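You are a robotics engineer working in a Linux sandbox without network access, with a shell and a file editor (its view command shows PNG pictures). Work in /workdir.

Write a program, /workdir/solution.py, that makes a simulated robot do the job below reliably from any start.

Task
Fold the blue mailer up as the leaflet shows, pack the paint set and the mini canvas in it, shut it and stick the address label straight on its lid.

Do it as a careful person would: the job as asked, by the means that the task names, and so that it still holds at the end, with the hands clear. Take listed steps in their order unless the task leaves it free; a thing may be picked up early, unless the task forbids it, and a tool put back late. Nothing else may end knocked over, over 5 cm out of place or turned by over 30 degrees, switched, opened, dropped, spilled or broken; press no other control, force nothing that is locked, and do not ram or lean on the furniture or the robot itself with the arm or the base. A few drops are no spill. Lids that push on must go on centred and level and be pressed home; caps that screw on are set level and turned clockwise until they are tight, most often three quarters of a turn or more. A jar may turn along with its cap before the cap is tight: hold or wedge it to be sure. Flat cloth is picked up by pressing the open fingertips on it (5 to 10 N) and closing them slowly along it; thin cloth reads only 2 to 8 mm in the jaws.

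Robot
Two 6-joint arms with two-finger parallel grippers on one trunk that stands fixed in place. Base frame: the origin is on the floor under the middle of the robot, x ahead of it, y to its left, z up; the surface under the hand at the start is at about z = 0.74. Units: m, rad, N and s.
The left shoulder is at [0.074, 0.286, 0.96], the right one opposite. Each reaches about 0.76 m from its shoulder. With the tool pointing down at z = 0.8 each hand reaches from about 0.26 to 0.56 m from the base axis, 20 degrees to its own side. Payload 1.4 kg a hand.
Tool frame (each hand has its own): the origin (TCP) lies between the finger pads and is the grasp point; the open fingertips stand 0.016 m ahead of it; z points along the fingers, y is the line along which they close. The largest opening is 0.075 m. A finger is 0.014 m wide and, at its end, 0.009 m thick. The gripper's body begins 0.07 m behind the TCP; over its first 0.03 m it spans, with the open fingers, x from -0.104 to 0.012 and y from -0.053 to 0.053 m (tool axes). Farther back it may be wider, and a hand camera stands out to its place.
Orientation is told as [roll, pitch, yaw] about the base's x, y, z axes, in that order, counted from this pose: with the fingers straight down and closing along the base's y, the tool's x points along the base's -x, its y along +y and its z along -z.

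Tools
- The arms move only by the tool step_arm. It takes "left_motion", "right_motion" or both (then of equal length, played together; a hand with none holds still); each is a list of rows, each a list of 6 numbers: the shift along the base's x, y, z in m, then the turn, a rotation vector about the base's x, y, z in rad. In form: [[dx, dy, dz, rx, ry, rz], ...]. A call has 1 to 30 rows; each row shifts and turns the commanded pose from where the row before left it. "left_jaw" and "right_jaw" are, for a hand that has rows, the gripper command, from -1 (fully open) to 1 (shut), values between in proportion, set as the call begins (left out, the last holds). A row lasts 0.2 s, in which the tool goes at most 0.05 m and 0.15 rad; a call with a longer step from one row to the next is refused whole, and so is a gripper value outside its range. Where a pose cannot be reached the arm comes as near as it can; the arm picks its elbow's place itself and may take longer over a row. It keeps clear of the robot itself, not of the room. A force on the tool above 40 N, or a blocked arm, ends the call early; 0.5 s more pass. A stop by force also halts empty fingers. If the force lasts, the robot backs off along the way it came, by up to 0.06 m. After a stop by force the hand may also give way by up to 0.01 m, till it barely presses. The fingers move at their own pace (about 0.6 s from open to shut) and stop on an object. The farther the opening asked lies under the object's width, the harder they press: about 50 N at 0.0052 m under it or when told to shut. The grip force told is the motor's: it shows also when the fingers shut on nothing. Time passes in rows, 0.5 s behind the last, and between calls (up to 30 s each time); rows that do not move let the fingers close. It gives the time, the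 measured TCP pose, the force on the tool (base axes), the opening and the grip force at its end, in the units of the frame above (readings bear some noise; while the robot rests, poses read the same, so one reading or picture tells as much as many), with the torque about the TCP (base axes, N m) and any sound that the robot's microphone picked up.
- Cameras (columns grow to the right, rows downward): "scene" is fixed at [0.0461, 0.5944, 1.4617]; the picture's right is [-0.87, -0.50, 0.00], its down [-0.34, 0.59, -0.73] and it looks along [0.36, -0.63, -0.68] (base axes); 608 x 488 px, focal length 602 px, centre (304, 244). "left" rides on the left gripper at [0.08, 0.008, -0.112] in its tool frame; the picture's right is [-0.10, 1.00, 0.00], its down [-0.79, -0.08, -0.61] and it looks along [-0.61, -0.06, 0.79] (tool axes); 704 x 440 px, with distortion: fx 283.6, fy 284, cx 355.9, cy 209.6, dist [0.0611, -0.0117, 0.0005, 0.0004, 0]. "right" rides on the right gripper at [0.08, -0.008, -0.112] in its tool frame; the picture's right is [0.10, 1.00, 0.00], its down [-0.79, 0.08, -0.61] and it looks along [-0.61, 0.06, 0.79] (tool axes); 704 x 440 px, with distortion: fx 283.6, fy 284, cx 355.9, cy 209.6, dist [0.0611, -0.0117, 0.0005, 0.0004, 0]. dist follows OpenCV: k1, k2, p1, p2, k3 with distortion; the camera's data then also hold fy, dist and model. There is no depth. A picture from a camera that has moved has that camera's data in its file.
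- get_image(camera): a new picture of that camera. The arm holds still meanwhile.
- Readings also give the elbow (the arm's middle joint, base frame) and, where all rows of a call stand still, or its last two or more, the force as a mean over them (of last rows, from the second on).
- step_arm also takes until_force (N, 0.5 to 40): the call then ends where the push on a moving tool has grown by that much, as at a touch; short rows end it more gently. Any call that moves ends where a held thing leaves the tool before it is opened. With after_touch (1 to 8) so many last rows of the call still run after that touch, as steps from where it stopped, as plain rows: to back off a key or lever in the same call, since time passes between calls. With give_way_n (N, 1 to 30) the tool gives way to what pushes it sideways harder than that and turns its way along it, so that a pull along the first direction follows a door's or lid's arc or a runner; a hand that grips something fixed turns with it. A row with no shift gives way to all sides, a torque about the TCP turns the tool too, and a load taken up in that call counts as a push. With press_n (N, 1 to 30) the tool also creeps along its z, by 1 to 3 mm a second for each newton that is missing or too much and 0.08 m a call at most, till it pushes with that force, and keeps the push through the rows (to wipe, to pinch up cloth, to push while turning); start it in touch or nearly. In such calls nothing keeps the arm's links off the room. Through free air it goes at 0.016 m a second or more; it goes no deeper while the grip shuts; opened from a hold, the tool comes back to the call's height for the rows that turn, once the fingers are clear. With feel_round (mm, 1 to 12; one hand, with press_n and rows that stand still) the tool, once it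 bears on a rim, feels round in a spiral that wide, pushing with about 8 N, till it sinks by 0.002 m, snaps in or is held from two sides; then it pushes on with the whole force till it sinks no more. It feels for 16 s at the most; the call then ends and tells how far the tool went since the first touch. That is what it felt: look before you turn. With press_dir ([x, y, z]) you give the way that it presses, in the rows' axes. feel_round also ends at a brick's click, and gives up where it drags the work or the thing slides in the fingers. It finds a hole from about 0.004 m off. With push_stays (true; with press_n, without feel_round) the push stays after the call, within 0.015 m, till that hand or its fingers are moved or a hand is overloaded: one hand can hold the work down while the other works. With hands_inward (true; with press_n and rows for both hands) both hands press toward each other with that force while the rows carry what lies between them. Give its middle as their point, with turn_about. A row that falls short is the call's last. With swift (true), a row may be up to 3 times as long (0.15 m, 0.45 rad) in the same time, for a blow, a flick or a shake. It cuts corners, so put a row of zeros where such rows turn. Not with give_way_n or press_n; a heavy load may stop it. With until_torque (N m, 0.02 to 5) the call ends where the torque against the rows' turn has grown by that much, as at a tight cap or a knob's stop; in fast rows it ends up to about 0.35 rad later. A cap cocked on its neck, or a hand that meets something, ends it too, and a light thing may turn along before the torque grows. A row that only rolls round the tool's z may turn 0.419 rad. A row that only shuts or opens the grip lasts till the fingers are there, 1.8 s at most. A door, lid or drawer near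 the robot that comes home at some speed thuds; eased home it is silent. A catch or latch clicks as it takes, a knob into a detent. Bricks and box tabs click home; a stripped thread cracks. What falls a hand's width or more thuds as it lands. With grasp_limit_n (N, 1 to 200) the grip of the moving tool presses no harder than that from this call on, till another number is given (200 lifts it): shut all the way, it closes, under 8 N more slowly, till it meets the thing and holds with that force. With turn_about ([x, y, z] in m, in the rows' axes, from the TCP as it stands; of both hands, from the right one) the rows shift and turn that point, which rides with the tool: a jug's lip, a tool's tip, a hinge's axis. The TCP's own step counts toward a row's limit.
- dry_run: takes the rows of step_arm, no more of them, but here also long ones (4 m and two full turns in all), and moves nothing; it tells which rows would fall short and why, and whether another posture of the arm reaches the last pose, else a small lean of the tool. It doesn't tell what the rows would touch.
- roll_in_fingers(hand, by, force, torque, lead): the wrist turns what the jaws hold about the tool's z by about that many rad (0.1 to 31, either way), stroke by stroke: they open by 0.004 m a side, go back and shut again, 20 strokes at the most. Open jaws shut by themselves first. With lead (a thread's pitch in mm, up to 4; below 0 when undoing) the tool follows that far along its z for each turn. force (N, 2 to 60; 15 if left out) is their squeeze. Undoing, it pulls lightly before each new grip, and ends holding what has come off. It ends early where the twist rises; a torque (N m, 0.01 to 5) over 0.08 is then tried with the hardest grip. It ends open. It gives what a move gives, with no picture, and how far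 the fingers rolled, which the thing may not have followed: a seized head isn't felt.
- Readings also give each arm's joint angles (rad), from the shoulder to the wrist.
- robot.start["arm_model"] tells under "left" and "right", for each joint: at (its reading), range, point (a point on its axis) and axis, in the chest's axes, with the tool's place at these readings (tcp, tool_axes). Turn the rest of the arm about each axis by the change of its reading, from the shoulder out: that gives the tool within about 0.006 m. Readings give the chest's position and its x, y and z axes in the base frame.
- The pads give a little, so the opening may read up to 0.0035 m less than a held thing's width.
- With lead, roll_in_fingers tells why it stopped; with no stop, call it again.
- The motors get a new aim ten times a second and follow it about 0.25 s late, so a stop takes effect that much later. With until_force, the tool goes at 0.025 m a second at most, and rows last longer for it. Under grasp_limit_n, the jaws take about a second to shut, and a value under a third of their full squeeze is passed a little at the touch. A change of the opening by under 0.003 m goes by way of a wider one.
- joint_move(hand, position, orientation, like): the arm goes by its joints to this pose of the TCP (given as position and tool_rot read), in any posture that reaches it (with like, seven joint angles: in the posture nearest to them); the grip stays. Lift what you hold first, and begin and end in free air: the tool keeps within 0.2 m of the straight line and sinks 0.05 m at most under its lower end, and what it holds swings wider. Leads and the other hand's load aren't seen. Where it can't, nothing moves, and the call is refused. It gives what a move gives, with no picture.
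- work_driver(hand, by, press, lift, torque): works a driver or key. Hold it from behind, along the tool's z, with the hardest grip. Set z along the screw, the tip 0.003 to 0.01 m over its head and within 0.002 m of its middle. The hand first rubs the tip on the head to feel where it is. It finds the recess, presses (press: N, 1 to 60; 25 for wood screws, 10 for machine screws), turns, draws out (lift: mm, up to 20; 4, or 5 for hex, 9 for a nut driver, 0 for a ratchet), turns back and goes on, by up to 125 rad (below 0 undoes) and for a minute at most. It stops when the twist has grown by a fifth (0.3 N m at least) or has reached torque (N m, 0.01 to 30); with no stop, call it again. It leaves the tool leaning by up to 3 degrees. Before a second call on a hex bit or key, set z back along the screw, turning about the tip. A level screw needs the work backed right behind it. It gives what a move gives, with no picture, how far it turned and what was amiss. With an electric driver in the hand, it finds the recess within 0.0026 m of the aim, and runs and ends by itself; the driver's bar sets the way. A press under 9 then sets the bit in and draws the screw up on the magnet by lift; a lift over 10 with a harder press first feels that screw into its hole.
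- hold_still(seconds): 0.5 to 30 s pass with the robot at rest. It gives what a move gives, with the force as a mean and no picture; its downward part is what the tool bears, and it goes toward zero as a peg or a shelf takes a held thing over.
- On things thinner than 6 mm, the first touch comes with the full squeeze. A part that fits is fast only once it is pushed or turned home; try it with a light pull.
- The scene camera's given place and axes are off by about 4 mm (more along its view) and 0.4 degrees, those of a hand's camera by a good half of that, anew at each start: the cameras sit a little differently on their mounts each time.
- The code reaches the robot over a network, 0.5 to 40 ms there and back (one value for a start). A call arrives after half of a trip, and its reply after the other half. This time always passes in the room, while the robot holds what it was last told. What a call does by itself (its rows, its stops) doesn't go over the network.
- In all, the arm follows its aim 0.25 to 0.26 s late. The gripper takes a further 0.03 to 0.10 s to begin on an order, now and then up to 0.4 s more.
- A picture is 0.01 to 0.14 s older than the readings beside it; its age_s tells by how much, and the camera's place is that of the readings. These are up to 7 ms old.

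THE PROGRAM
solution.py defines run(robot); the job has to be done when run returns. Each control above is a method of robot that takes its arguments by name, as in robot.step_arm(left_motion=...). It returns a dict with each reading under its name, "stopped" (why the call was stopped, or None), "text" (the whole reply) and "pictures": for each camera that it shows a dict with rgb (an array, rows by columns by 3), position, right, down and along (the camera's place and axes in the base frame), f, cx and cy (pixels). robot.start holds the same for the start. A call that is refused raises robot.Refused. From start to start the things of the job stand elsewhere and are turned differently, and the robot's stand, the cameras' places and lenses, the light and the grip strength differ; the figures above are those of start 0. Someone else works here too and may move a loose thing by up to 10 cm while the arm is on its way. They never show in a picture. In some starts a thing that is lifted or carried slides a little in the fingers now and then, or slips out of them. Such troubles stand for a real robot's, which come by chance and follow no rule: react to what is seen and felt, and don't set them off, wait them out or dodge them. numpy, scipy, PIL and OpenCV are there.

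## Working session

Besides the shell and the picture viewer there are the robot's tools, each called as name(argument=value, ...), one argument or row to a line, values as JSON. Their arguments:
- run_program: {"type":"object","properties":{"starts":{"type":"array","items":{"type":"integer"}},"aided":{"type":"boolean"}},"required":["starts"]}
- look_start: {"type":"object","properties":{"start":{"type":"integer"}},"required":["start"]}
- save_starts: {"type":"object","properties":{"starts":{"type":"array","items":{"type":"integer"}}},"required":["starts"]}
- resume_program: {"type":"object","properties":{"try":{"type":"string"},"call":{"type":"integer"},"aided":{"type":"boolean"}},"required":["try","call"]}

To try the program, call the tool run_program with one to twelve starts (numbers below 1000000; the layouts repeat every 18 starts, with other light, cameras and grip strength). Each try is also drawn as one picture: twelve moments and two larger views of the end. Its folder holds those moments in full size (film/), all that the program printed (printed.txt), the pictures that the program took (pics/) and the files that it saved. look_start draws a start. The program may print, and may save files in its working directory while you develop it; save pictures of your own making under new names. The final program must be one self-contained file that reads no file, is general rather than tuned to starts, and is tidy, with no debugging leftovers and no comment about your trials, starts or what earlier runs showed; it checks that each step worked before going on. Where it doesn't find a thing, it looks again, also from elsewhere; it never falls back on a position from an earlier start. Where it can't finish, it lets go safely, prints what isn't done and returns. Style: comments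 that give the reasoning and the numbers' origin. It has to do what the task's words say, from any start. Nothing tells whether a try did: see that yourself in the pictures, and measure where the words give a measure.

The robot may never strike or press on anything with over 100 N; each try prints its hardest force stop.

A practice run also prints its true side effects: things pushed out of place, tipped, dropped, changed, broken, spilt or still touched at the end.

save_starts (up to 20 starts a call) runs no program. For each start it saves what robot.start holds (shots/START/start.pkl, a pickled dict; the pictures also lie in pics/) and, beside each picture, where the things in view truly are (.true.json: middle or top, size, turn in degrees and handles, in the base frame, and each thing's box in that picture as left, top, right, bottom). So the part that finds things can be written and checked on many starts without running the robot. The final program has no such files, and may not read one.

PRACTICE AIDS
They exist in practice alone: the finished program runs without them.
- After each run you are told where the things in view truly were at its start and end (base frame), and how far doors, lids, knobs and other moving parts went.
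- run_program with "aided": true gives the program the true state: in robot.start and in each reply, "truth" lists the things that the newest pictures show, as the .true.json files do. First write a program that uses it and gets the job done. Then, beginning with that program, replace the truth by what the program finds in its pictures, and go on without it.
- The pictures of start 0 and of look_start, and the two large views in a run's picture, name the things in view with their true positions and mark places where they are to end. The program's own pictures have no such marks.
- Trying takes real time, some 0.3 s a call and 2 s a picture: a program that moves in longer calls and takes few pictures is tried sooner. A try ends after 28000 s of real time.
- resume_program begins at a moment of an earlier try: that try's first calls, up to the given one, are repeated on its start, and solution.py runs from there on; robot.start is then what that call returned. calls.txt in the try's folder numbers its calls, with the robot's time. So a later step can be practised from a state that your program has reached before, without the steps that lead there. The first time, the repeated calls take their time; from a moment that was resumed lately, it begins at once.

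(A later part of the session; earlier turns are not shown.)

```bash
cd /workdir && sed -n 1,330p src/fold.py
```

```text
def straddle(crease, inner, lean, width, flip):
    """The hand with its jaws across a crease: the inner pad's tip at (outward, up), leaning inward by lean degrees."""
    R = rot(-math.radians(lean) * EY)
    return crease @ tool(np.array([inner[0], 0, inner[1]]) + R[:, 0] * width / 2, -R[:, 2], flip * R[:, 0])


def standing(crease, at, lean, width, flip, above=0.0):
    """The same with the inner finger standing on the card; as it leans it rolls onto its tip's far corner."""
    turn, thick = math.radians(lean), 0.0076
    inner = (at - thick * (1 - math.cos(turn)), CARD / 2 + above + thick * max(0, math.sin(turn)))
    return straddle(crease, inner, lean, width, flip)


APPROACH = np.array([pose([0, 0, -d]) for d in (0.008, 0.02, 0.04, 0.06)])
SLANTS = [(0, 0)] + list(itertools.product(range(0, 360, 30), (12, 24, 35)))


def floor_holds(m, states, spots, slants=SLANTS, facings=range(0, 360, 45), graze=0.0):
    """Ways to hold the mailer down with shut fingertips, clear of the panels in all these states."""
    keys = list(itertools.product(spots, slants, facings))
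    return clear_holds(m, states, keys, [m.touching(*spot, m.leaning(*slant, facing), 1) for spot, slant, facing in keys], 0.1, graze)


def wall_holds(m, states, side, places, slants, facings=range(0, 360, 45)):
    """The same on top of a locked side wall."""
    keys = list(itertools.product(places, slants, facings))
    return clear_holds(m, states, keys, [standing_on(m.at("floor", side * 85, v, HEIGHT), m.leaning(*slant, facing))
                                         for v, slant, facing in keys], 0.04)


def rim_holds(m, states, places):
    """The same on the outer edge of either side wall, clear of the lid as it comes down between them."""
    keys = [((side, v), (90 - side * (90 + turn), lean), facing) for side, v, turn, lean, facing
            in itertools.product((1, -1), places, (-35, 0, 35), (15, 28), range(0, 360, 45))]
    return clear_holds(m, states, keys, [with_tip(m.at("floor", side * 89, v, HEIGHT), m.leaning(*slant, facing))
                                         for (side, v), slant, facing in keys], 0.05, 0.002)


def standing_on(point, axes):
    """The tool pose with the lowest part of the shut fingertips on a point."""
    corners = (FINGER_EDGES[:4] - TIP * EZ) @ axes.T
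    weights = np.exp(-corners[:, 2] / 0.001)
    return with_tip(point - np.r_[weights @ corners[:, :2] / weights.sum(), corners[:, 2].min()], axes)


def clear_holds(m, states, keys, poses, approach, graze=0.0):
    poses = np.array(poses)
    above = poses @ pose([0, 0, -approach])
    gap = np.min([state.gap(placed(poses, upper(SHUT_HAND, 0.012))) + graze for state in states]
                 + [m.gap(placed(poses @ pose([0, 0, -d]), SHUT_HAND)) for d in np.linspace(0.3, 1, 3) * approach], 0)
    return [Way([A, T], SHUT_HAND, key, key[1][1] * 1e-4 + max(0, 0.009 - g), presses=True)
            for A, T, key, g in zip(above, poses, keys, gap) if g > 0.005]


class Crease(Step):
    """Folds a flap of the flat blank with one hand.

    One finger holds the card down at the crease, the other takes the flap's cut edge by friction, and the hand
    rocks. Each stroke leaves the flap steeper, until the edge slides up the pad and the jaws shut on the flap.
    """
    ROCK = 42   # less gains too little a stroke against the card's spring-back

    def __init__(self, flap, length, places, goal=None, upright=85, dwell=10, enough=57):
        self.flap, self.length, self.places, self.goal, self.enough = flap, length / 1000, places, goal, enough
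        self.upright, self.dwell = upright, dwell
        self.name = f"crease the {flap if isinstance(flap, str) else flap[0]} flap"
        self.end = ("inner", flap[1]) if flap[0] == "top" else flap
        # The front ears are bent back where they meet a side's flap.
        self.loose, self.opening = [flap, self.end] + [("front ear", side) for side in (1, -1) if flap == "front"], 0.075

    def done(self, m, tries):
        return m.slope(self.end) > (self.upright - 4 * max(0, tries - 1) if self.goal else self.enough)

    def states(self, m):
        return [m, m.folded({self.flap: 90})]

    def ways(self, m):
        ways = []
        for along, flip in itertools.product(self.places, (1, -1)):
            C = m.crease(self.flap, along)
            poses = [standing(C, -0.01, 0, 0.075, flip, 0.075), standing(C, -0.004, 0, 0.075, flip),
                     standing(C, -0.004, self.ROCK, 0.075, flip), standing(C, -0.004, self.ROCK, 0, flip),
                     standing(C, -0.004, 0, 0, flip)]
            if self.goal:
                poses += [standing(C, -0.048, 47, 0.05, flip), standing(C, -self.length, 0, 0.075, flip)]
            balls = [placed(T, upper(OPEN_HAND if k < 3 else SHUT_HAND, 0.03)) for k, T in enumerate(poses)]
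            gap = m.gap(np.vstack(balls), [self.flap, self.end])
            if gap > 0:
                ways.append(Way(poses, OPEN_HAND, (along, flip), max(0, 0.008 - gap)))
        self.support = [1000 * apply(m.crease(self.flap, along), [out, 0, 0])[:2]
                        for along in self.places for out in (-0.015, 0.02)]
        return ways

    def run(self, bench, arm, way, *_):
        station, idle = bench.mailer.T, 0
        # On the flat card the outer finger must reach down to the table, 3 mm under the inner one.
        dip = -3.5
        bench.travel(arm, station @ way.poses[0], 0.075)
        look, sure = lambda: bench.look(arm, *self.loose, stay=True), True
        while (rest := bench.mailer.slope(self.end)) <= self.enough:
            before = bench.mailer.crease(self.flap, way.how[0])
            self.stroke(bench, arm, *way.how, dip if rest < 8 else 0)
            sure = look()
            if bench.mailer.slope(self.end) < rest + 3:
                idle += 1
                # If the card has slid, the inner finger didn't hold it; if not, the outer one passed over its edge.
                dip += 2.5 if (inv(before) @ bench.mailer.crease(self.flap, way.how[0]))[0, 3] < -0.005 else -2
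            if idle > 2 or np.linalg.norm((bench.mailer.T - station)[:3, 3]) > 0.035:
                raise Trouble("a flap doesn't stay up")
        if self.end != self.flap:
            # A crease softens as it is bent, so the first pinch may go almost wholly into the strip's other crease.
            self.stroke(bench, arm, *way.how, 0)
            sure = look()
        for _ in range(3 if self.goal else 0):
            self.fold_over(bench, arm, *way.how)
            sure = look()
            if self.done(bench.mailer, 0) or np.linalg.norm((bench.mailer.T - station)[:3, 3]) > 0.035:
                break
        if not self.goal:
            bench.rig.move({arm: shifted(arm.aim, 0.075 * EZ)}, speed=0.15)
        if not sure:
            bench.look(arm, *self.loose)

    def stroke(self, bench, arm, along, flip, lean):
        rig, rest = bench.rig, bench.mailer.slope(self.end)
        C = Mailer(bench.mailer.T).crease(self.flap, along)

        def aim(lean, width, force=0, above=0.0, at=-0.004, rise=0.0):
            T = standing(C, at, lean, width, flip, above) @ pose([0, 0, -rise])
            return arm.loaded(T, -force * EZ, apply(C, [at - 0.004, 0, CARD / 2]) if lean >= 0 else None)

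        def rise(width):
            """A stiff flap's edge may stick on the pad as the jaws close, so the hand rises with it."""
            height = math.sqrt(max(0, self.length ** 2 - width ** 2)) - self.length * math.sin(math.radians(rest))
            return max(0, height) if steep and self.end == self.flap else 0

        def rock(width, force, rise=0.0):
            rig.move({arm: [aim(lean, width - 0.00012 * lean * (width > 0.01), force, rise=rise)
                            for lean in np.linspace(0, self.ROCK, 6)]}, speed=0.06)

        # Under 33 degrees, the friction angle of pad and card, the edge can't slide up the pad.
        steep = rest > 34
        width = self.length * math.cos(math.radians(rest)) + 0.004
        wide = min(0.075, width + 0.012)
        at = -0.004 - (wide - width) / 2
        rig.move({arm: aim(lean, wide, 0, 0.008, at)}, speed=0.15, jaws={arm: wide})
        rig.settle(arm)
        rig.move({arm: [aim(lean, wide, 0, -0.002, at), aim(lean, wide, 14, 0, at)]}, speed=0.08)
        for _ in range(6):
            ask, before = min(width, arm.opening) - 0.012, arm.opening
            middle = (width + ask) / 2 if steep else width
            rig.play({arm: [aim(lean, middle, 14 if steep else 16, rise=rise(middle))] * 2}, {arm: ask},
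                     again=2, grasp_limit_n=16 if steep else 11)
            width = min(width + 0.004, arm.opening)
            if width < 0.7 * self.length or (arm.opening > before - 0.003 and arm.squeeze > 7):
                break
        if width < 0.7 * self.length and rest > 15:
            for width in np.linspace(width, 0, 4)[1:]:
                rig.play({arm: [aim(0, max(width, CARD), 10, at=-0.004 if width else -0.002, rise=rise(width))] * 2},
                         {arm: width}, again=2, grasp_limit_n=25 if self.end == self.flap else 35)
            high = max(0, rise(0) - 0.004)
            rock(CARD, 10 if high else 14, high)
            rig.move({arm: [aim(20, CARD, 8, rise=high), aim(0, CARD, 2, rise=high)]}, speed=0.1)
            rig.play({arm: [aim(0, 0.075, 0, high + above, -0.0375) for above in (0.002, 0.008, 0.008)]}, {arm: 0.075})
        elif width < 0.7 * self.length:
            rig.move({arm: [aim(0, width, 0, 0.008)] * 3}, jaws={arm: 0.075})
        else:
            rock(width, 19)
            rig.play({arm: [aim(self.ROCK, (arm.opening + 0.075) / 2, 10)] + [aim(self.ROCK, 0.075, 5)] * 2},
                     {arm: 0.075})
            rig.move({arm: [aim(self.ROCK, 0.075, 0, 0.004), aim(self.ROCK / 2, 0.075, 0, 0.006),
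                            aim(0, 0.075, 0, 0.008)]}, speed=0.1)

    def fold_over(self, bench, arm, along, flip):
        """The inner finger holds the card down farther in, and the outer one pushes the flap over toward it."""
        rig, C = bench.rig, bench.mailer.crease(self.flap, along)
        rest = math.radians(bench.mailer.angles[self.flap])
        # The steeper the flap stands already, the farther in the jaws reach, and the longer their lever may be.
        at = -min(self.length + 0.003, 0.07 - self.length * math.cos(rest))
        hinge, lever = np.array([at - 0.0076, CARD / 2]), 0.7 * self.length + 0.75 * max(0, -at - 0.05)
        span = np.ptp(PANELS[self.flap][3] @ np.abs(PANELS[self.flap][2][1::-1]))

        def push(angle):
            """The outer fingertip on the flap; the inner one keeps pressing with 11 N besides."""
            turn = math.radians(angle)
            normal = np.array([-math.sin(turn), math.cos(turn)])
            chord = lever * np.array([math.cos(turn), math.sin(turn)]) - CARD / 2 * normal - hinge
            width = np.linalg.norm(chord) - 0.0076
            T = standing(C, at, math.degrees(math.atan2(chord[1], chord[0])), width, flip)
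            down = max(0, -normal[1]) * crease_moment(span, angle) / lever
            force = max(17, 11 + down)
            x, z = hinge + chord * down / force
            rig.move({arm: arm.loaded(T, -force * EZ, apply(C, [x, 0, z]))}, speed=0.08, jaws={arm: width},
                     again=2, grasp_limit_n=40)

        above = standing(C, at, 0, 0.075, flip, 0.075)
        if arm.aim[2, 3] > above[2, 3] - 0.02:
            rig.move({arm: above}, speed=0.1, jaws={arm: 0.075})
        rig.move({arm: [standing(C, at, 0, 0.075, flip, 0.008), standing(C, at, 0, 0.075, flip, -0.002),
                        arm.loaded(standing(C, at, 0, 0.075, flip), -14 * EZ)]}, speed=0.08, jaws={arm: 0.075})
        for angle in np.arange(self.goal, 90, -12)[::-1]:
            push(angle)
        rig.wait(self.dwell if at < -self.length + 0.004 else 4)
        for angle in (self.goal - 20, 120, 100):
            push(angle)
        rig.move({arm: standing(C, at, 5, 0.075, flip, 0.005)}, speed=0.1, jaws={arm: 0.075})
        rig.move({arm: above}, speed=0.15)


class BackWall(Step):
    """Lifts the lid by its flap, takes hold of the lid itself and pushes the back wall over with it."""
    name = "fold the back wall"
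    support = [(0, 0), (0, 49), (0, -30)]
    loose, opening = ["back", "lid", "tuck", ("back ear", 1), ("back ear", -1)], 0.055
    LIFT = [(0, 90), (20, 68), (40, 46), (60, 24), (80, 0)]                # back wall, tuck flap
    PUSH = np.array([(38, 6), (55, -7), (70, -22), (92, -44), (120, -75), (138, -98), (150, -96), (180, -100)])   # back wall, lid
    PINCH, GRIP = 215, 182   # mm on the blank
    FREE, GOAL = 134, 169   # from the first on, pressing straight down will do, and the other hand makes way

    def done(self, m, tries):
        # Under 82 degrees its ears stand too high for the side walls to lock over them.
        return m.angles["back"] > 84 - 3 * max(0, tries - 1)

    def begun(self, m):
        return m.angles["back"] > 35 and m.angles["lid"] < -15

    def pushed(self, m, angle):
        return m.folded({"back": angle, "lid": np.interp(angle, *self.PUSH.T), "tuck": 0})

    def states(self, m):
        return [m.folded({"back": b, "lid": 0, "tuck": t}) for b, t in self.LIFT if not self.begun(m)] + [
            self.pushed(m, 110), self.pushed(m, self.FREE + 6), m.folded({"back": 76, "lid": -48, "tuck": 15})]

    def duties(self, m):
        # Only a slot is left between the two walls, so the fingers stand with their thin way across it.
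        slants = [(math.degrees(math.atan2(v, u)), math.hypot(u, v)) for u in (-20, -10, 0, 10, 20) for v in (0, -4)]
        spots = [("floor", u, v) for u in (-45, -25, 0, 25, 45) for v in (-13, -18)]
        m = m.folded({"front": min(m.angles["front"], 91)})   # it yields to their taper
        return [floor_holds(m, self.states(m), spots, slants, (0, 180), 0.003)]

    def ways(self, m):
        ways = []
        for u, flip, tilt in itertools.product((-25, 25), (1, -1), (0, -20, 20)):
            first = m.grasping("tuck", u, self.PINCH, flip, tilt)
            lift = [m.folded({"back": b, "lid": 0, "tuck": t}).grasping("tuck", u, self.PINCH, flip, tilt) for b, t in self.LIFT]
            poses = [shifted(first, -0.06 * first[:3, 2]), first, *lift, self.on_lid(m, 38, u, flip, tilt)]
            if self.begun(m):
                poses = self.over_flap(m, u, flip, tilt)[::-1]
            poses += [self.on_lid(m, b, u, flip, tilt) for b in (110, 140, self.GOAL)]
            poses += self.over_flap(self.released(m), u, flip, tilt)
            if self.pushed(m, 110).gap(placed(poses[-5], AJAR_HAND), ["lid", "tuck"]) > 0.004:
                ways.append(Way(poses, AJAR_HAND, (u, flip, tilt), abs(tilt) * 1e-4, shared=[slice(-3)]))
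        return ways

    def released(self, m):
        return m.folded({"back": 92, "lid": -52, "tuck": 19})

    def over_flap(self, m, u, flip, tilt):
        """The grasp on the lid, and the pose from which the open jaws reach it past the tuck flap."""
        G = m.grasping("lid", u, self.GRIP, flip, tilt)
        return [G, shifted(G, m.at("tuck", u, 255) - m.at("lid", u, self.GRIP) - 0.02 * G[:3, 2])]

    def on_lid(self, m, angle, u, flip, tilt):
        return self.pushed(m, angle).grasping("lid", u, self.GRIP, flip, tilt)

    def run(self, bench, arm, way, holder, hold):
        rig, m = bench.rig, bench.mailer
        u, *how = way.how
        wall, depth = 0.0592, self.GRIP / 1000 - 0.1082

        def on_flap(back, tuck):
            return m.folded({"back": back, "lid": 0, "tuck": tuck}).grasping("tuck", u, self.PINCH, *how)

        def tips():
            return apply(inv(m.crease("back")), tip_of(arm.now()))[[0, 2]]

        def wall_angle():
            bend = math.acos(np.clip((tips() @ tips() - wall ** 2 - depth ** 2) / (2 * wall * depth), -1, 1))
            return math.degrees(math.atan2(*tips()[::-1]) + math.atan2(depth * math.sin(bend), wall + depth * math.cos(bend)))

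        def sunk(angle):
            """The wall's angle by the fingertips' height alone; the lid gives by 6 degrees between the pads."""
            slope = math.radians(self.pushed(m, angle).slope("lid") - 6)
            return 180 - math.degrees(math.asin(np.clip((tips()[1] - depth * math.sin(slope)) / wall, 0, 1)))

        def aim(angle, straight_down=False):
            """With the load that the two creases put on the hand, and a push that keeps the floor from tipping."""
            now = self.pushed(m, angle)
            twist = crease_moment(0.157, -now.angles["lid"])
            normal = now.way("back", 0, 0, 1)
            push = 0.65 * (crease_moment(0.17, angle) + twist) / wall
            push = push * EZ / normal[2] if straight_down else push * normal - 4 * now.way("back", 0, 1, 0)
            return arm.loaded(self.on_lid(m, angle, u, *how), push, now.at("lid", u, 108.2), 0.7 * twist * now.way("lid", -1, 0, 0))

        bench.press(holder, hold, 21)
        bench.travel(arm, m.T @ way.poses[0], self.opening if self.begun(m) else 0.032)
        rig.move({arm: m.T @ way.poses[1]}, speed=0.05)
        rig.grip({arm: 0}, grasp_limit_n=200)
        if not self.begun(m):
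            rig.move({arm: [on_flap(*key) for key in self.LIFT]}, speed=0.1)
            # The grip is changed where wall and lid stay by themselves, or a fingertip would catch in the flap's crease.
            rig.move({arm: [on_flap(60, 8), on_flap(38, 18)]}, speed=0.1)
            rig.grip({arm: 0.04})
            rig.move({arm: self.on_lid(m, 38, u, *how)}, speed=0.06)
            rig.grip({arm: 0})
        if arm.opening < 0.001:
            raise Trouble("the jaws missed the lid")
        angle = 122
        rig.move({arm: [aim(a) for a in (55, 70, 85, 100, 112, angle) if a > m.angles["back"]]}, speed=0.06)
        for _ in range(4):
            if wall_angle() < self.FREE - 2:
                angle = min(angle + 0.9 * (self.FREE - wall_angle()), 145)
                rig.move({arm: [aim(angle)] * 2}, speed=0.06)
        rig.move({arm: aim(self.FREE + 2, straight_down=True)}, speed=0.06)
        bench.let_go(holder)
        bench.mailer = self.pushed(m, self.FREE + 4)
        bench.park(holder)
        angle = self.GOAL - 6
        try:
            rig.move({arm: [aim(a, straight_down=True) for a in np.linspace(self.FREE + 8, angle, 3)]}, speed=0.06)
            for _ in range(4):
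                if sunk(angle) < self.GOAL - 2 and arm.force[2] < 28:
                    angle = min(angle + self.GOAL - sunk(angle), angle + 8, 180)
                    rig.move({arm: [aim(angle, straight_down=True)] * 2}, speed=0.06)
        except Trouble:
            # The wall has been pushed as hard as the robot allows; a little less will hold it there.
            rig.move({arm: [aim(angle - 7, straight_down=True)] * 2}, speed=0.04)
        rig.wait(12)
```

```bash
cd /workdir && sed -n 330,580p src/fold.py; cat t16.py; cat t7.py t11.py
```

```text
        rig.wait(12)
        debug_look(bench, arm, "back", angle, wall_angle(), sunk(angle))
        grasp, away = self.over_flap(self.released(m), u, *how)
        rig.move({arm: [self.on_lid(m, angle, u, *how) for angle in (150, 130, 110)] + [grasp]}, speed=0.08)
        rig.grip({arm: self.opening})
        rig.move({arm: away}, speed=0.12)
        bench.mailer = self.released(m).folded({("back ear", side): -45 for side in (1, -1)})
        bench.look(arm, *self.loose)


def side_holds(m, states, side, firm=False):
    """Holds at the far end from the side that is being worked on. Only those on the floor keep it from tipping."""
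    far = lambda turn: 90 + side * (90 + turn)
    slants = [(0, 0)] + [(far(turn), lean) for turn in (-50, 0, 50) for lean in (14, 26)]
    if m.angles["outer", -side] < 8 and not firm:
        return floor_holds(m, states, [(("outer", -side), -side * 118, 0)], slants)
    if m.locked(-side) and not firm:
        return wall_holds(m, states, -side, (-15, 15), slants)
    return floor_holds(m, states, [("floor", -side * u, v) for u in (28, 43) for v in (-20, -5, 15)],
                       [(far(turn), lean) for turn in (-20, 0, 20, 40) for lean in (18, 27)],
                       [far(turn) for turn in range(-60, 61, 20)])


class Ear(Step):
    """Pinches an ear from above and turns it round its upright crease, so that its wall bears no load."""
    OUT, UP, GOAL, LET_GO = 35, 31, 146, 106   # mm from the ear's crease and from its wall's; degrees

    def __init__(self, wall, side):
        self.wall, self.ear, self.side, self.name = wall, (wall + " ear", side), side, f"turn a {wall} ear in"
        self.upward, self.opposite = (EY, "front ear") if wall == "back" else (-EY, "back ear")
        self.loose = [self.ear]

    def done(self, m, tries):
        return m.angles[self.ear] > 62

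    def pinching(self, m, angle, flip, tilt):
        # An ear that is turned in would strike the floor if its wall leaned inward.
        F = m.folded({self.ear: angle, self.wall: np.interp(angle, (0, 40), (m.angles[self.wall], 90.5))}).frame(self.ear)
        tip = apply(F, (self.side * (85 + self.OUT) * EX + (49 + self.UP) * self.upward + 1.5 * EZ) / 1000)
        lean = math.radians(tilt)
        return tool(tip, -F[:3, :3] @ (math.cos(lean) * self.upward + math.sin(lean) * self.side * EX), flip * F[:3, 2])

    def duties(self, m):
        return [side_holds(m, [m], self.side)]

    def ways(self, m):
        ways, rest, inner = [], m.angles[self.ear], ("inner", self.side)
        # The fingers' sloping edge passes over the side's standing flap, which yields if it is steeper than 72 degrees.
        m = m.folded({inner: m.angles[inner] - max(0, m.slope(inner) - 72)})
        for ahead, flip, tilt in itertools.product((0, 20, 40), (1, -1), (0, -7, -14, 8, 18)):
            # The open jaws may start ahead of the ear, which saves the wrist some of its turn.
            first, width = rest + ahead, 0.022 + 0.07 * math.tan(math.radians(ahead))
            poses = np.array([self.pinching(m, angle, flip, tilt) for angle in np.linspace(first, self.GOAL, 17)])
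            last = self.pinching(m, self.LET_GO, flip, tilt)
            gap = min(m.gap(placed(poses[0] @ np.r_[[np.eye(4)], APPROACH], hand_shape(min(width, 0.075))), [self.ear]).min(),
                      m.gap(placed(poses, SHUT_HAND), [self.ear, (self.opposite, self.side)]).min() + 0.004)
            if gap > 0.003 and width < 0.085:
                poses = [poses[0] @ pose([0, 0, -0.05]), *poses[::4], last @ pose([0, 0, -0.05])]
                ways.append(Way(poses, AJAR_HAND, (first, width, flip, tilt),
                                max(0, 0.008 - gap) + 1e-4 * abs(tilt) + 5e-5 * ahead))
        return ways

    def run(self, bench, arm, way, holder, hold):
        rig, m = bench.rig, bench.mailer
        first, width, *how = way.how
        bench.press(holder, hold, 14)
        bench.travel(arm, m.T @ way.poses[0], width)
        rig.move({arm: m.T @ way.poses[1]}, speed=0.1)
        rig.grip({arm: 0}, grasp_limit_n=200)
        if not 0.001 < arm.opening < 0.006:
            raise Trouble("the jaws missed the ear")
        twist = crease_moment(0.054, self.GOAL) * m.crease(self.ear)[:3, 1]
        rig.move({arm: [self.pinching(m, angle, *how) for angle in np.linspace(first, self.GOAL - 15, 6)]
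                  + [arm.loaded(self.pinching(m, self.GOAL, *how), np.zeros(3), torque=-twist)]}, speed=0.08)
        rig.wait(8)
        rig.move({arm: [self.pinching(m, angle, *how) for angle in np.linspace(self.GOAL, self.LET_GO, 4)]}, speed=0.08)
        rig.grip({arm: 0.014})
        rig.move({arm: m.T @ way.poses[-1]}, speed=0.15)
        bench.let_go(holder)
        bench.mailer = m.folded({self.ear: 85})
        bench.look(arm, self.ear)


def with_side(m, side, outer, slope):
    """The mailer with an outer wall at one angle and the inner wall at another slope."""
    # The two creases beside the narrow strip on top share the bend.
    top = (slope - outer) / 2
    return m.folded({("outer", side): outer, ("top", side): top, ("inner", side): slope - outer - top})


class RollOver(Step):
    """The jaws lift an outer wall by its inner one; then one finger tips that over, and the jaws shut on both."""
    name = "roll a side wall over"
    LIFT = [(20, 84), (40, 93), (59, 102)]   # outer wall, slope of the inner wall
    # The same, with the wrist's lean outward and how far down the inner wall its finger is.
    CLOSE = [(45, 152, 45, 40), (62, 155, 45, 40), (80, 165, 40, 40), (90, 185, 38, 36), (90, 205, 38, 26), (90, 230, 38, 17)]
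    HOME = [(90, 234, 18, 22), (90, 242, 4, 30), (90, 252, 0, 38), (90, 270, 0, 39), (90, 270, 0, 43)]

    def __init__(self, side):
        self.side, self.outer, self.inner, self.clicks = side, ("outer", side), ("inner", side), 0
        self.loose, self.opening = [self.outer, ("top", side), self.inner], 0.075

    def done(self, m, tries):
        # Tabs that have missed their slots can stand on the floor and look just the same.
        return m.locked(self.side) and (self.clicks > 0 or tries > 2)

    def raised(self, m):
        return m if m.angles[self.outer] > 18 else m.folded({self.outer: 28})

    def states(self, m):
        return [m, m.folded({self.outer: 86}), with_side(m, self.side, 90, 180)]

    def duties(self, m):
        return [] if m.locked(self.side) else [side_holds(m, self.states(m), self.side, firm=self.raised(m) is not m)]

    def axes(self, m, flip, tilt, lean):
        """Out from the wall, up along the fingers, and the tool's axes."""
        out, _, up = (m.crease(self.outer)[:3, :3] @ rot(math.radians(lean) * EY)).T
        return out, up, tool(0 * EZ, -rot(math.radians(tilt) * out) @ up, flip * out)[:3, :3]

    def lifting(self, m, v, flip, tilt):
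        """With the inner wall pinched: where it stands, on its way up, and where it will stay."""
        rest = (m.angles[self.outer], m.slope(self.inner))
        return [with_tip(with_side(m, self.side, outer, slope).at(self.inner, self.side * 186, v),
                         self.axes(m, flip, tilt, 90 - slope)[2])
                for outer, slope in [rest] + self.LIFT + [(30, min(28 + rest[1] - rest[0], 106))]]

    def jaws(self, m, v, flip, tilt, outer, slope, lean, reach, width=None):
        """The hand's pose and opening with one finger so far down the inner wall and the other at the outer wall."""
        s, (out, up, axes) = self.side, self.axes(m, flip, tilt, lean)
        m = with_side(m, s, outer, slope)
        face = m.way(self.inner, 0, 0, -1)
        tip = m.at(self.inner, s * (154.1 + reach), v, 0) + 0.0076 * max(0, out @ face) * face
        if width is None:
            wall = np.array([m.at(self.outer, s * u, v, 0) - tip for u in np.linspace(100, 148.8, 25)])
            width = (wall @ out)[wall @ up >= min(0, (wall @ up).max())].max()
        return with_tip(tip + out * width / 2, axes), width

    def stroke(self, m, *how):
        """From clear of the walls as they stand to where the inner one hangs over the ears."""
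        outer, slope = m.angles[self.outer], m.slope(self.inner)
        lean = np.interp(slope, (170, 215), (45, 38))
        keys = [(outer, slope - 22, lean, 36)] + [(outer + 4, s, lean, 40) for s in (135, 150) if s > slope]
        width = min(0.075, self.jaws(m, *how, *keys[-1])[1] + 0.009)
        keys = [(*key, width) for key in keys] + [key for key in self.CLOSE[:-1] if key[0] > outer + 8 and key[1] > slope]
        return [self.jaws(m, *how, *key) for key in keys + self.CLOSE[-1:]]

    def ways(self, m):
        ways = []
        own = [(part, self.side) for part in ("outer", "top", "inner", "front ear", "back ear")]
        for how in itertools.product((-26, -16, -8, 8, 16, 26), (1, -1), (0, -7, 7, -16, 16, -25, 25)):
            stroke = [self.jaws(m, *how, *key) for key in self.CLOSE[-1:] + self.HOME[1::3]]
            if not m.locked(self.side):
                stroke = self.stroke(self.raised(m), *how) + stroke[1:]
            poses = [T for T, _ in stroke]
            gap = min(m.gap(placed(T, hand_shape(width)), own) for T, width in stroke)
            if self.raised(m) is not m:
                poses = [self.lifting(m, *how)[k] for k in (0, 3, 4)] + poses
            if gap > 0.003:
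                poses = [poses[0] @ pose([0, 0, -0.045])] + poses + [poses[-1] @ pose([0, 0, -0.062])]
                ways.append(Way(poses, hand_shape(0.045), how, max(0, 0.008 - gap) + 1e-4 * abs(how[2]),
                                shared=[slice(-3)]))
        return ways

    def run(self, bench, arm, way, holder, hold=None):
        rig, m, clicks = bench.rig, bench.mailer, bench.rig.clicks
        if hold:
            bench.press(holder, hold, 20)
            if self.raised(m) is not m:
                self.lift(bench, arm, way)
            self.roll(bench, arm, way.how, holder)
        else:
            bench.travel(arm, m.T @ way.poses[-1], 0.03)
        try:
            self.lock(bench, arm, way)
        except Trouble as trouble:
            debug('!!', trouble)
        self.clicks += rig.clicks - clicks
        self.release(bench, arm, way, self.clicks > 0)

    def lift(self, bench, arm, way):
        rig = bench.rig
        first, *lift, last = self.lifting(bench.mailer, *way.how)
        bench.travel(arm, bench.mailer.T @ way.poses[0], 0.032)
        rig.move({arm: first}, speed=0.1)
        rig.grip({arm: 0}, grasp_limit_n=200)
        rig.move({arm: lift}, speed=0.06)
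        rig.wait(4)
        if arm.opening < 0.001:
            raise Trouble("the jaws lost the side wall")
        rig.move({arm: last}, speed=0.08)
        rig.grip({arm: 0.032})
        rig.move({arm: last @ pose([0, 0, -0.045])}, speed=0.12)
        bench.mailer = self.raised(bench.mailer)
        bench.look(arm, *self.loose)
        if self.raised(bench.mailer) is not bench.mailer:
            raise Trouble("a side wall doesn't stay up")

    def roll(self, bench, arm, how, holder):
        rig, m = bench.rig, bench.mailer
        stroke = self.stroke(m, *how)
        bench.travel(arm, stroke[0][0] @ pose([0, 0, -0.02]), stroke[0][1])
        for T, width in stroke:
            rig.move({arm: T}, speed=0.08, jaws={arm: width}, grasp_limit_n=50)
        debug_side(bench, arm, self.side, 'rolled')
        self.bear_down(bench, arm, how)
        bench.let_go(holder)
        bench.mailer = with_side(m, self.side, 90, 230)
        bench.park(holder)

    def bear_down(self, bench, arm, how):
        """The slanted pad presses on the inner wall's upper edge, which bends the outer crease of the two alone.

        Left to itself that crease stops at 70 degrees with the tabs barely in; set further, it pushes them home.
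        """
        T, width = self.jaws(bench.mailer, *how, *self.CLOSE[-1])
        bench.rig.move({arm: arm.loaded(shifted(T, -0.004 * EZ), -11 * EZ)}, speed=0.04, jaws={arm: width})
        debug_side(bench, arm, self.side, 'borne')
        bench.rig.wait(8)
        bench.rig.move({arm: T}, speed=0.06)

    def lock(self, bench, arm, way):
        """The jaws hold both walls flat together, the tabs over their slots, and slide down them."""
        rig, clicks, m = bench.rig, bench.rig.clicks, bench.mailer
        *swing, (clamp, _), (home, _) = (self.jaws(m, *way.how, *key) for key in self.HOME)
        for T, width in swing[2 * m.locked(self.side):]:
            rig.move({arm: T}, speed=0.05, jaws={arm: width}, grasp_limit_n=50)
        debug_side(bench, arm, self.side, 'swung')
        # Two walls and the ears between them are 9 mm thick. It takes a hard squeeze to scrape the tabs over the
        # floor to their slots, but only under a light one can the inner wall slide down.
        for squeeze, ease in ((0.005, 0.0086), (0.012, 0.0084), (0.0045, 0.009), (0.012, 0.008), (0.004, 0.008), (0.012, 0.0087)):
            rig.play({arm: [clamp] * 4}, {arm: squeeze}, grasp_limit_n=50)
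            debug_side(bench, arm, self.side, 'clamp', squeeze * 1000)
            rig.play({arm: [clamp] * 3}, {arm: ease})
            debug_side(bench, arm, self.side, 'ease', ease * 1000)
            if rig.clicks == clicks:
                rig.move({arm: arm.loaded(home, -7 * EZ)}, speed=0.025)
                debug_side(bench, arm, self.side, 'drag')
            if rig.clicks > clicks or self.clicks:
                break
            rig.move({arm: home}, speed=0.05, jaws={arm: 0.012})

    def release(self, bench, arm, way, locked):
        # Walls that have not locked spring apart and outward, and would cling to the fingers.
        rig, m = bench.rig, bench.mailer
        aside = (not locked) * 0.01 * m.way("floor", self.side, 0, 0)
        rig.play({arm: [shifted(arm.now(), aside)] * 3}, {arm: 0.03 if locked else 0.075}, again=2)
        rig.move({arm: shifted(m.T @ way.poses[-1], aside)}, speed=0.1)
        bench.mailer = with_side(m, self.side, 90, 270)
        bench.look(arm, *self.loose)
exec(open('t11.py').read().split("if __name__")[0])
def last(run,i=-1):
    M=pickle.load(open(f'runs/{run}/marks.pkl','rb')); b=state(run,list(M)[-1]); k=pickle.load(open(f'runs/{run}/looks.pkl','rb'))[1:][i]; b.mailer=Mailer(*k['after']); return b
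def diag(b,step):
    t=time.time(); c=Choice(step,b); R=Routes(b); ok=np.flatnonzero(np.isfinite(R.cost)); S=R.stations[np.random.default_rng(0).permutation(ok)[:1500]]; c.weigh(S)
    top=np.argsort(-c.value)[:150]; v=np.array([c.best(k)[0] for k in top])
    print(step.name,'ways',len(c.ways),'holds',[len(d) for d in c.duties],'stations',len(ok),'space %.0f work %.0f'%(c.space.max()*1e3,c.work.max()*1e3),'hold',[round(h.max()*1e3) for h in c.holding],'value>T',(c.value>TIGHT).sum(),'best',np.sort(v)[::-1][[0,5,20]]*1e3,'hg',max([g.max() for g in c.hand_gaps.values()],default=0).round(3) if c.hand_gaps else '','t',round(time.time()-t))
    return c,S,top,v
if __name__=='__main__':
    for run,steps in (('085_start71',[Ear('front',1),Ear('front',-1)]),('085_start72',[Ear('front',1),Ear('front',-1)]),('085_start73',[Ear('back',1),Ear('back',-1)]),('085_start65',0),('085_start67',0)):
        b=last(run); m=b.mailer; print(run,m.T[:2,3],{k:round(v) for k,v in m.angles.items() if v})
        for s in steps or [Shut([]),Shut([StickLabel(b,0),StickLabel(b,180)])]:
            if not s.done(m,0): diag(b,s)
exec(open('sv.py').read()); import os
def bench_for(run):
    f=f'/tmp/room_{run}.pkl'
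    if not os.path.exists(f) and not os.path.exists(f'runs/{run}/survey.pkl'):
        e=pickle.load(open(f'runs/{run}/marks.pkl','rb'))['a']['extra']; pickle.dump((e['B'],e['heights'].astype(float),e['table'],e['things']),open(f,'wb'))
    if not os.path.exists(f):
        blank,views,truth=survey(run)
        for c in views:
            if c.hand:
                for part in hand_parts(0.075)[:3]: c.hide(placed(c.T@inv(rig.arms[c.hand].lens()),part))
        things=loose_things()
        for t in things: t.find(views)
        room=Room.mapped(views,blank,[t.box() for t in things]); pickle.dump((blank,room.heights,room.table,[t.T for t in things]),open(f,'wb'))
    blank,h,tb,Ts=pickle.load(open(f,'rb')); b=Bench(rig); b.mailer=Mailer(blank); b.room=Room(h,tb)
    for t,T in zip(b.things,Ts): t.T=T
    b.room.set_things([t.box() for t in b.things])
    def slide(arm,way,st): print(' slide',arm.hand[0],way.how[0],len(st),end=''); b.mailer=b.mailer.moved(st[-1])
    b.slide=slide; b.look=lambda *a,**k:None; b.park=lambda *a:None
    return b
def fake(f): return lambda s,b,*a: setattr(b,'mailer',f(s,b.mailer)) or print(' <'+s.name.split(' ',2)[-1]+'>',end='')
Crease.run=fake(lambda s,m: m.folded({s.flap:95 if s.goal else s.enough+7}|({("front ear",1):-35,("front ear",-1):-35} if s.flap=='front' else {}) if s.end==s.flap else {s.flap:42,s.end:44}))
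BackWall.run=fake(lambda s,m: m.folded({"back": 90, "lid": -56, "tuck": 30,("back ear",1):-45,("back ear",-1):-45})); Ear.run=fake(lambda s,m: m.folded({s.ear:86}))
RollOver.run=fake(lambda s,m: setattr(s,'clicks',1) or with_side(m,s.side,90,270).folded({('front ear',s.side):90,('back ear',s.side):90,'front':90,'back':90}))
BendTuck.run=fake(lambda s,m: m.folded({'tuck':80,'lid':-58})); Shut.run=fake(lambda s,m: m.folded({'tuck':90,'lid':90}))
def pk(s,b,arm,way,*a): s.thing.packed=True; b.note_things(); print(' <',s.name,arm.hand,way.how,'>',end='')
Pack.run=pk
def lb(s,b,arm,way,holder,hold): s.label.packed=True; print(' <label',arm.hand,way.how,hold.how,round(math.degrees(yaw_of(s.place))),'>',end='')
StickLabel.run=lb; SmoothLabel.run=fake(lambda s,m:m)
def carry(b,thing,arm,flip,tilt,goal,lift): print(' aside',thing.name,thing.T[:2,3],goal[:2,3],arm.hand,tilt,end=''); thing.T=goal; b.note_things()
Bench.carry=carry
def debug(*a):
    if a[0]=='station' and os.environ.get('V'): print(a[1:],end='')
if __name__=='__main__':
  for run in sys.argv[1:]:
    b=bench_for(run); t=time.time(); print('\n',run,end='')
    try:
        while b.make_room(0.03): pass
        b.do(creases()); b.do([Ear('front',s) for s in (1,-1)]); b.do([BackWall()])
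        b.do([Ear('back',s) for s in (1,-1)])
        b.do([RollOver(s) for s in (1,-1)])
        for s in (BendTuck(),Pack(b,b.goods[0],0),Pack(b,b.goods[1],0.018),Shut([StickLabel(b,0),StickLabel(b,180)])): b.do([s])
        b.do([StickLabel(b,0),StickLabel(b,180)]); b.do([SmoothLabel()])
    except Trouble as e: print(' !!',e)
    print(' time',round(time.time()-t),flush=True)
import resource; print('MB',resource.getrusage(0).ru_maxrss//1024)
exec(open('t7.py').read().split("if __name__")[0])
def state(run,mk):
    m=pickle.load(open(f'runs/{run}/marks.pkl','rb'))[mk]; e=m['extra']; b=bench_for(run)
    for h in HANDS: b.rig.arms[h].fix=m['arms'][h]['fix']
    b.mailer=Mailer(e['B'],e['angles'])
    for t,T,p in zip(b.things,e['things'],e['packed']): t.T=T; t.packed=p
    b.note_things(); return b
if __name__=='__main__':
    b=state('084_start64','h'); c=b.goods[1]; print(c.T[:2,3],np.degrees(yaw_of(c.T)),{(a.hand,t):round(g,3) for (a,t),(g,_) in b.grasps_on(c).items()})
    G=c.T@c.grasp(1,0); print([b.rig.right.reach(np.array([c.T@c.grasp(f,t) for f in (1,-1)])) for t in (0,-24,24,-36,36)])
    H=np.clip(b.room.heights*1000,0,255).astype(np.uint8); H=np.dstack([H*4,H,b.room.table*60]).astype(np.uint8)
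    for t in b.things:
        p=((apply(t.T,np.pad(t.outline,((0,0),(0,1))))[:,:2]-Room.CORNER[:2])/Room.CELL)[:,::-1]; cv2.polylines(H,[p.round().astype(np.int32)],True,(255,255,255))
    sc=load('084_start64'); P=[p['rgb'] for n,k,r in sc[1:] for c,p in r.get('pictures',{}).items() if c=='scene']
    grid([cv2.resize(H[::-1,::-1],None,fx=3,fy=3,interpolation=0),P[-1]],2)
```

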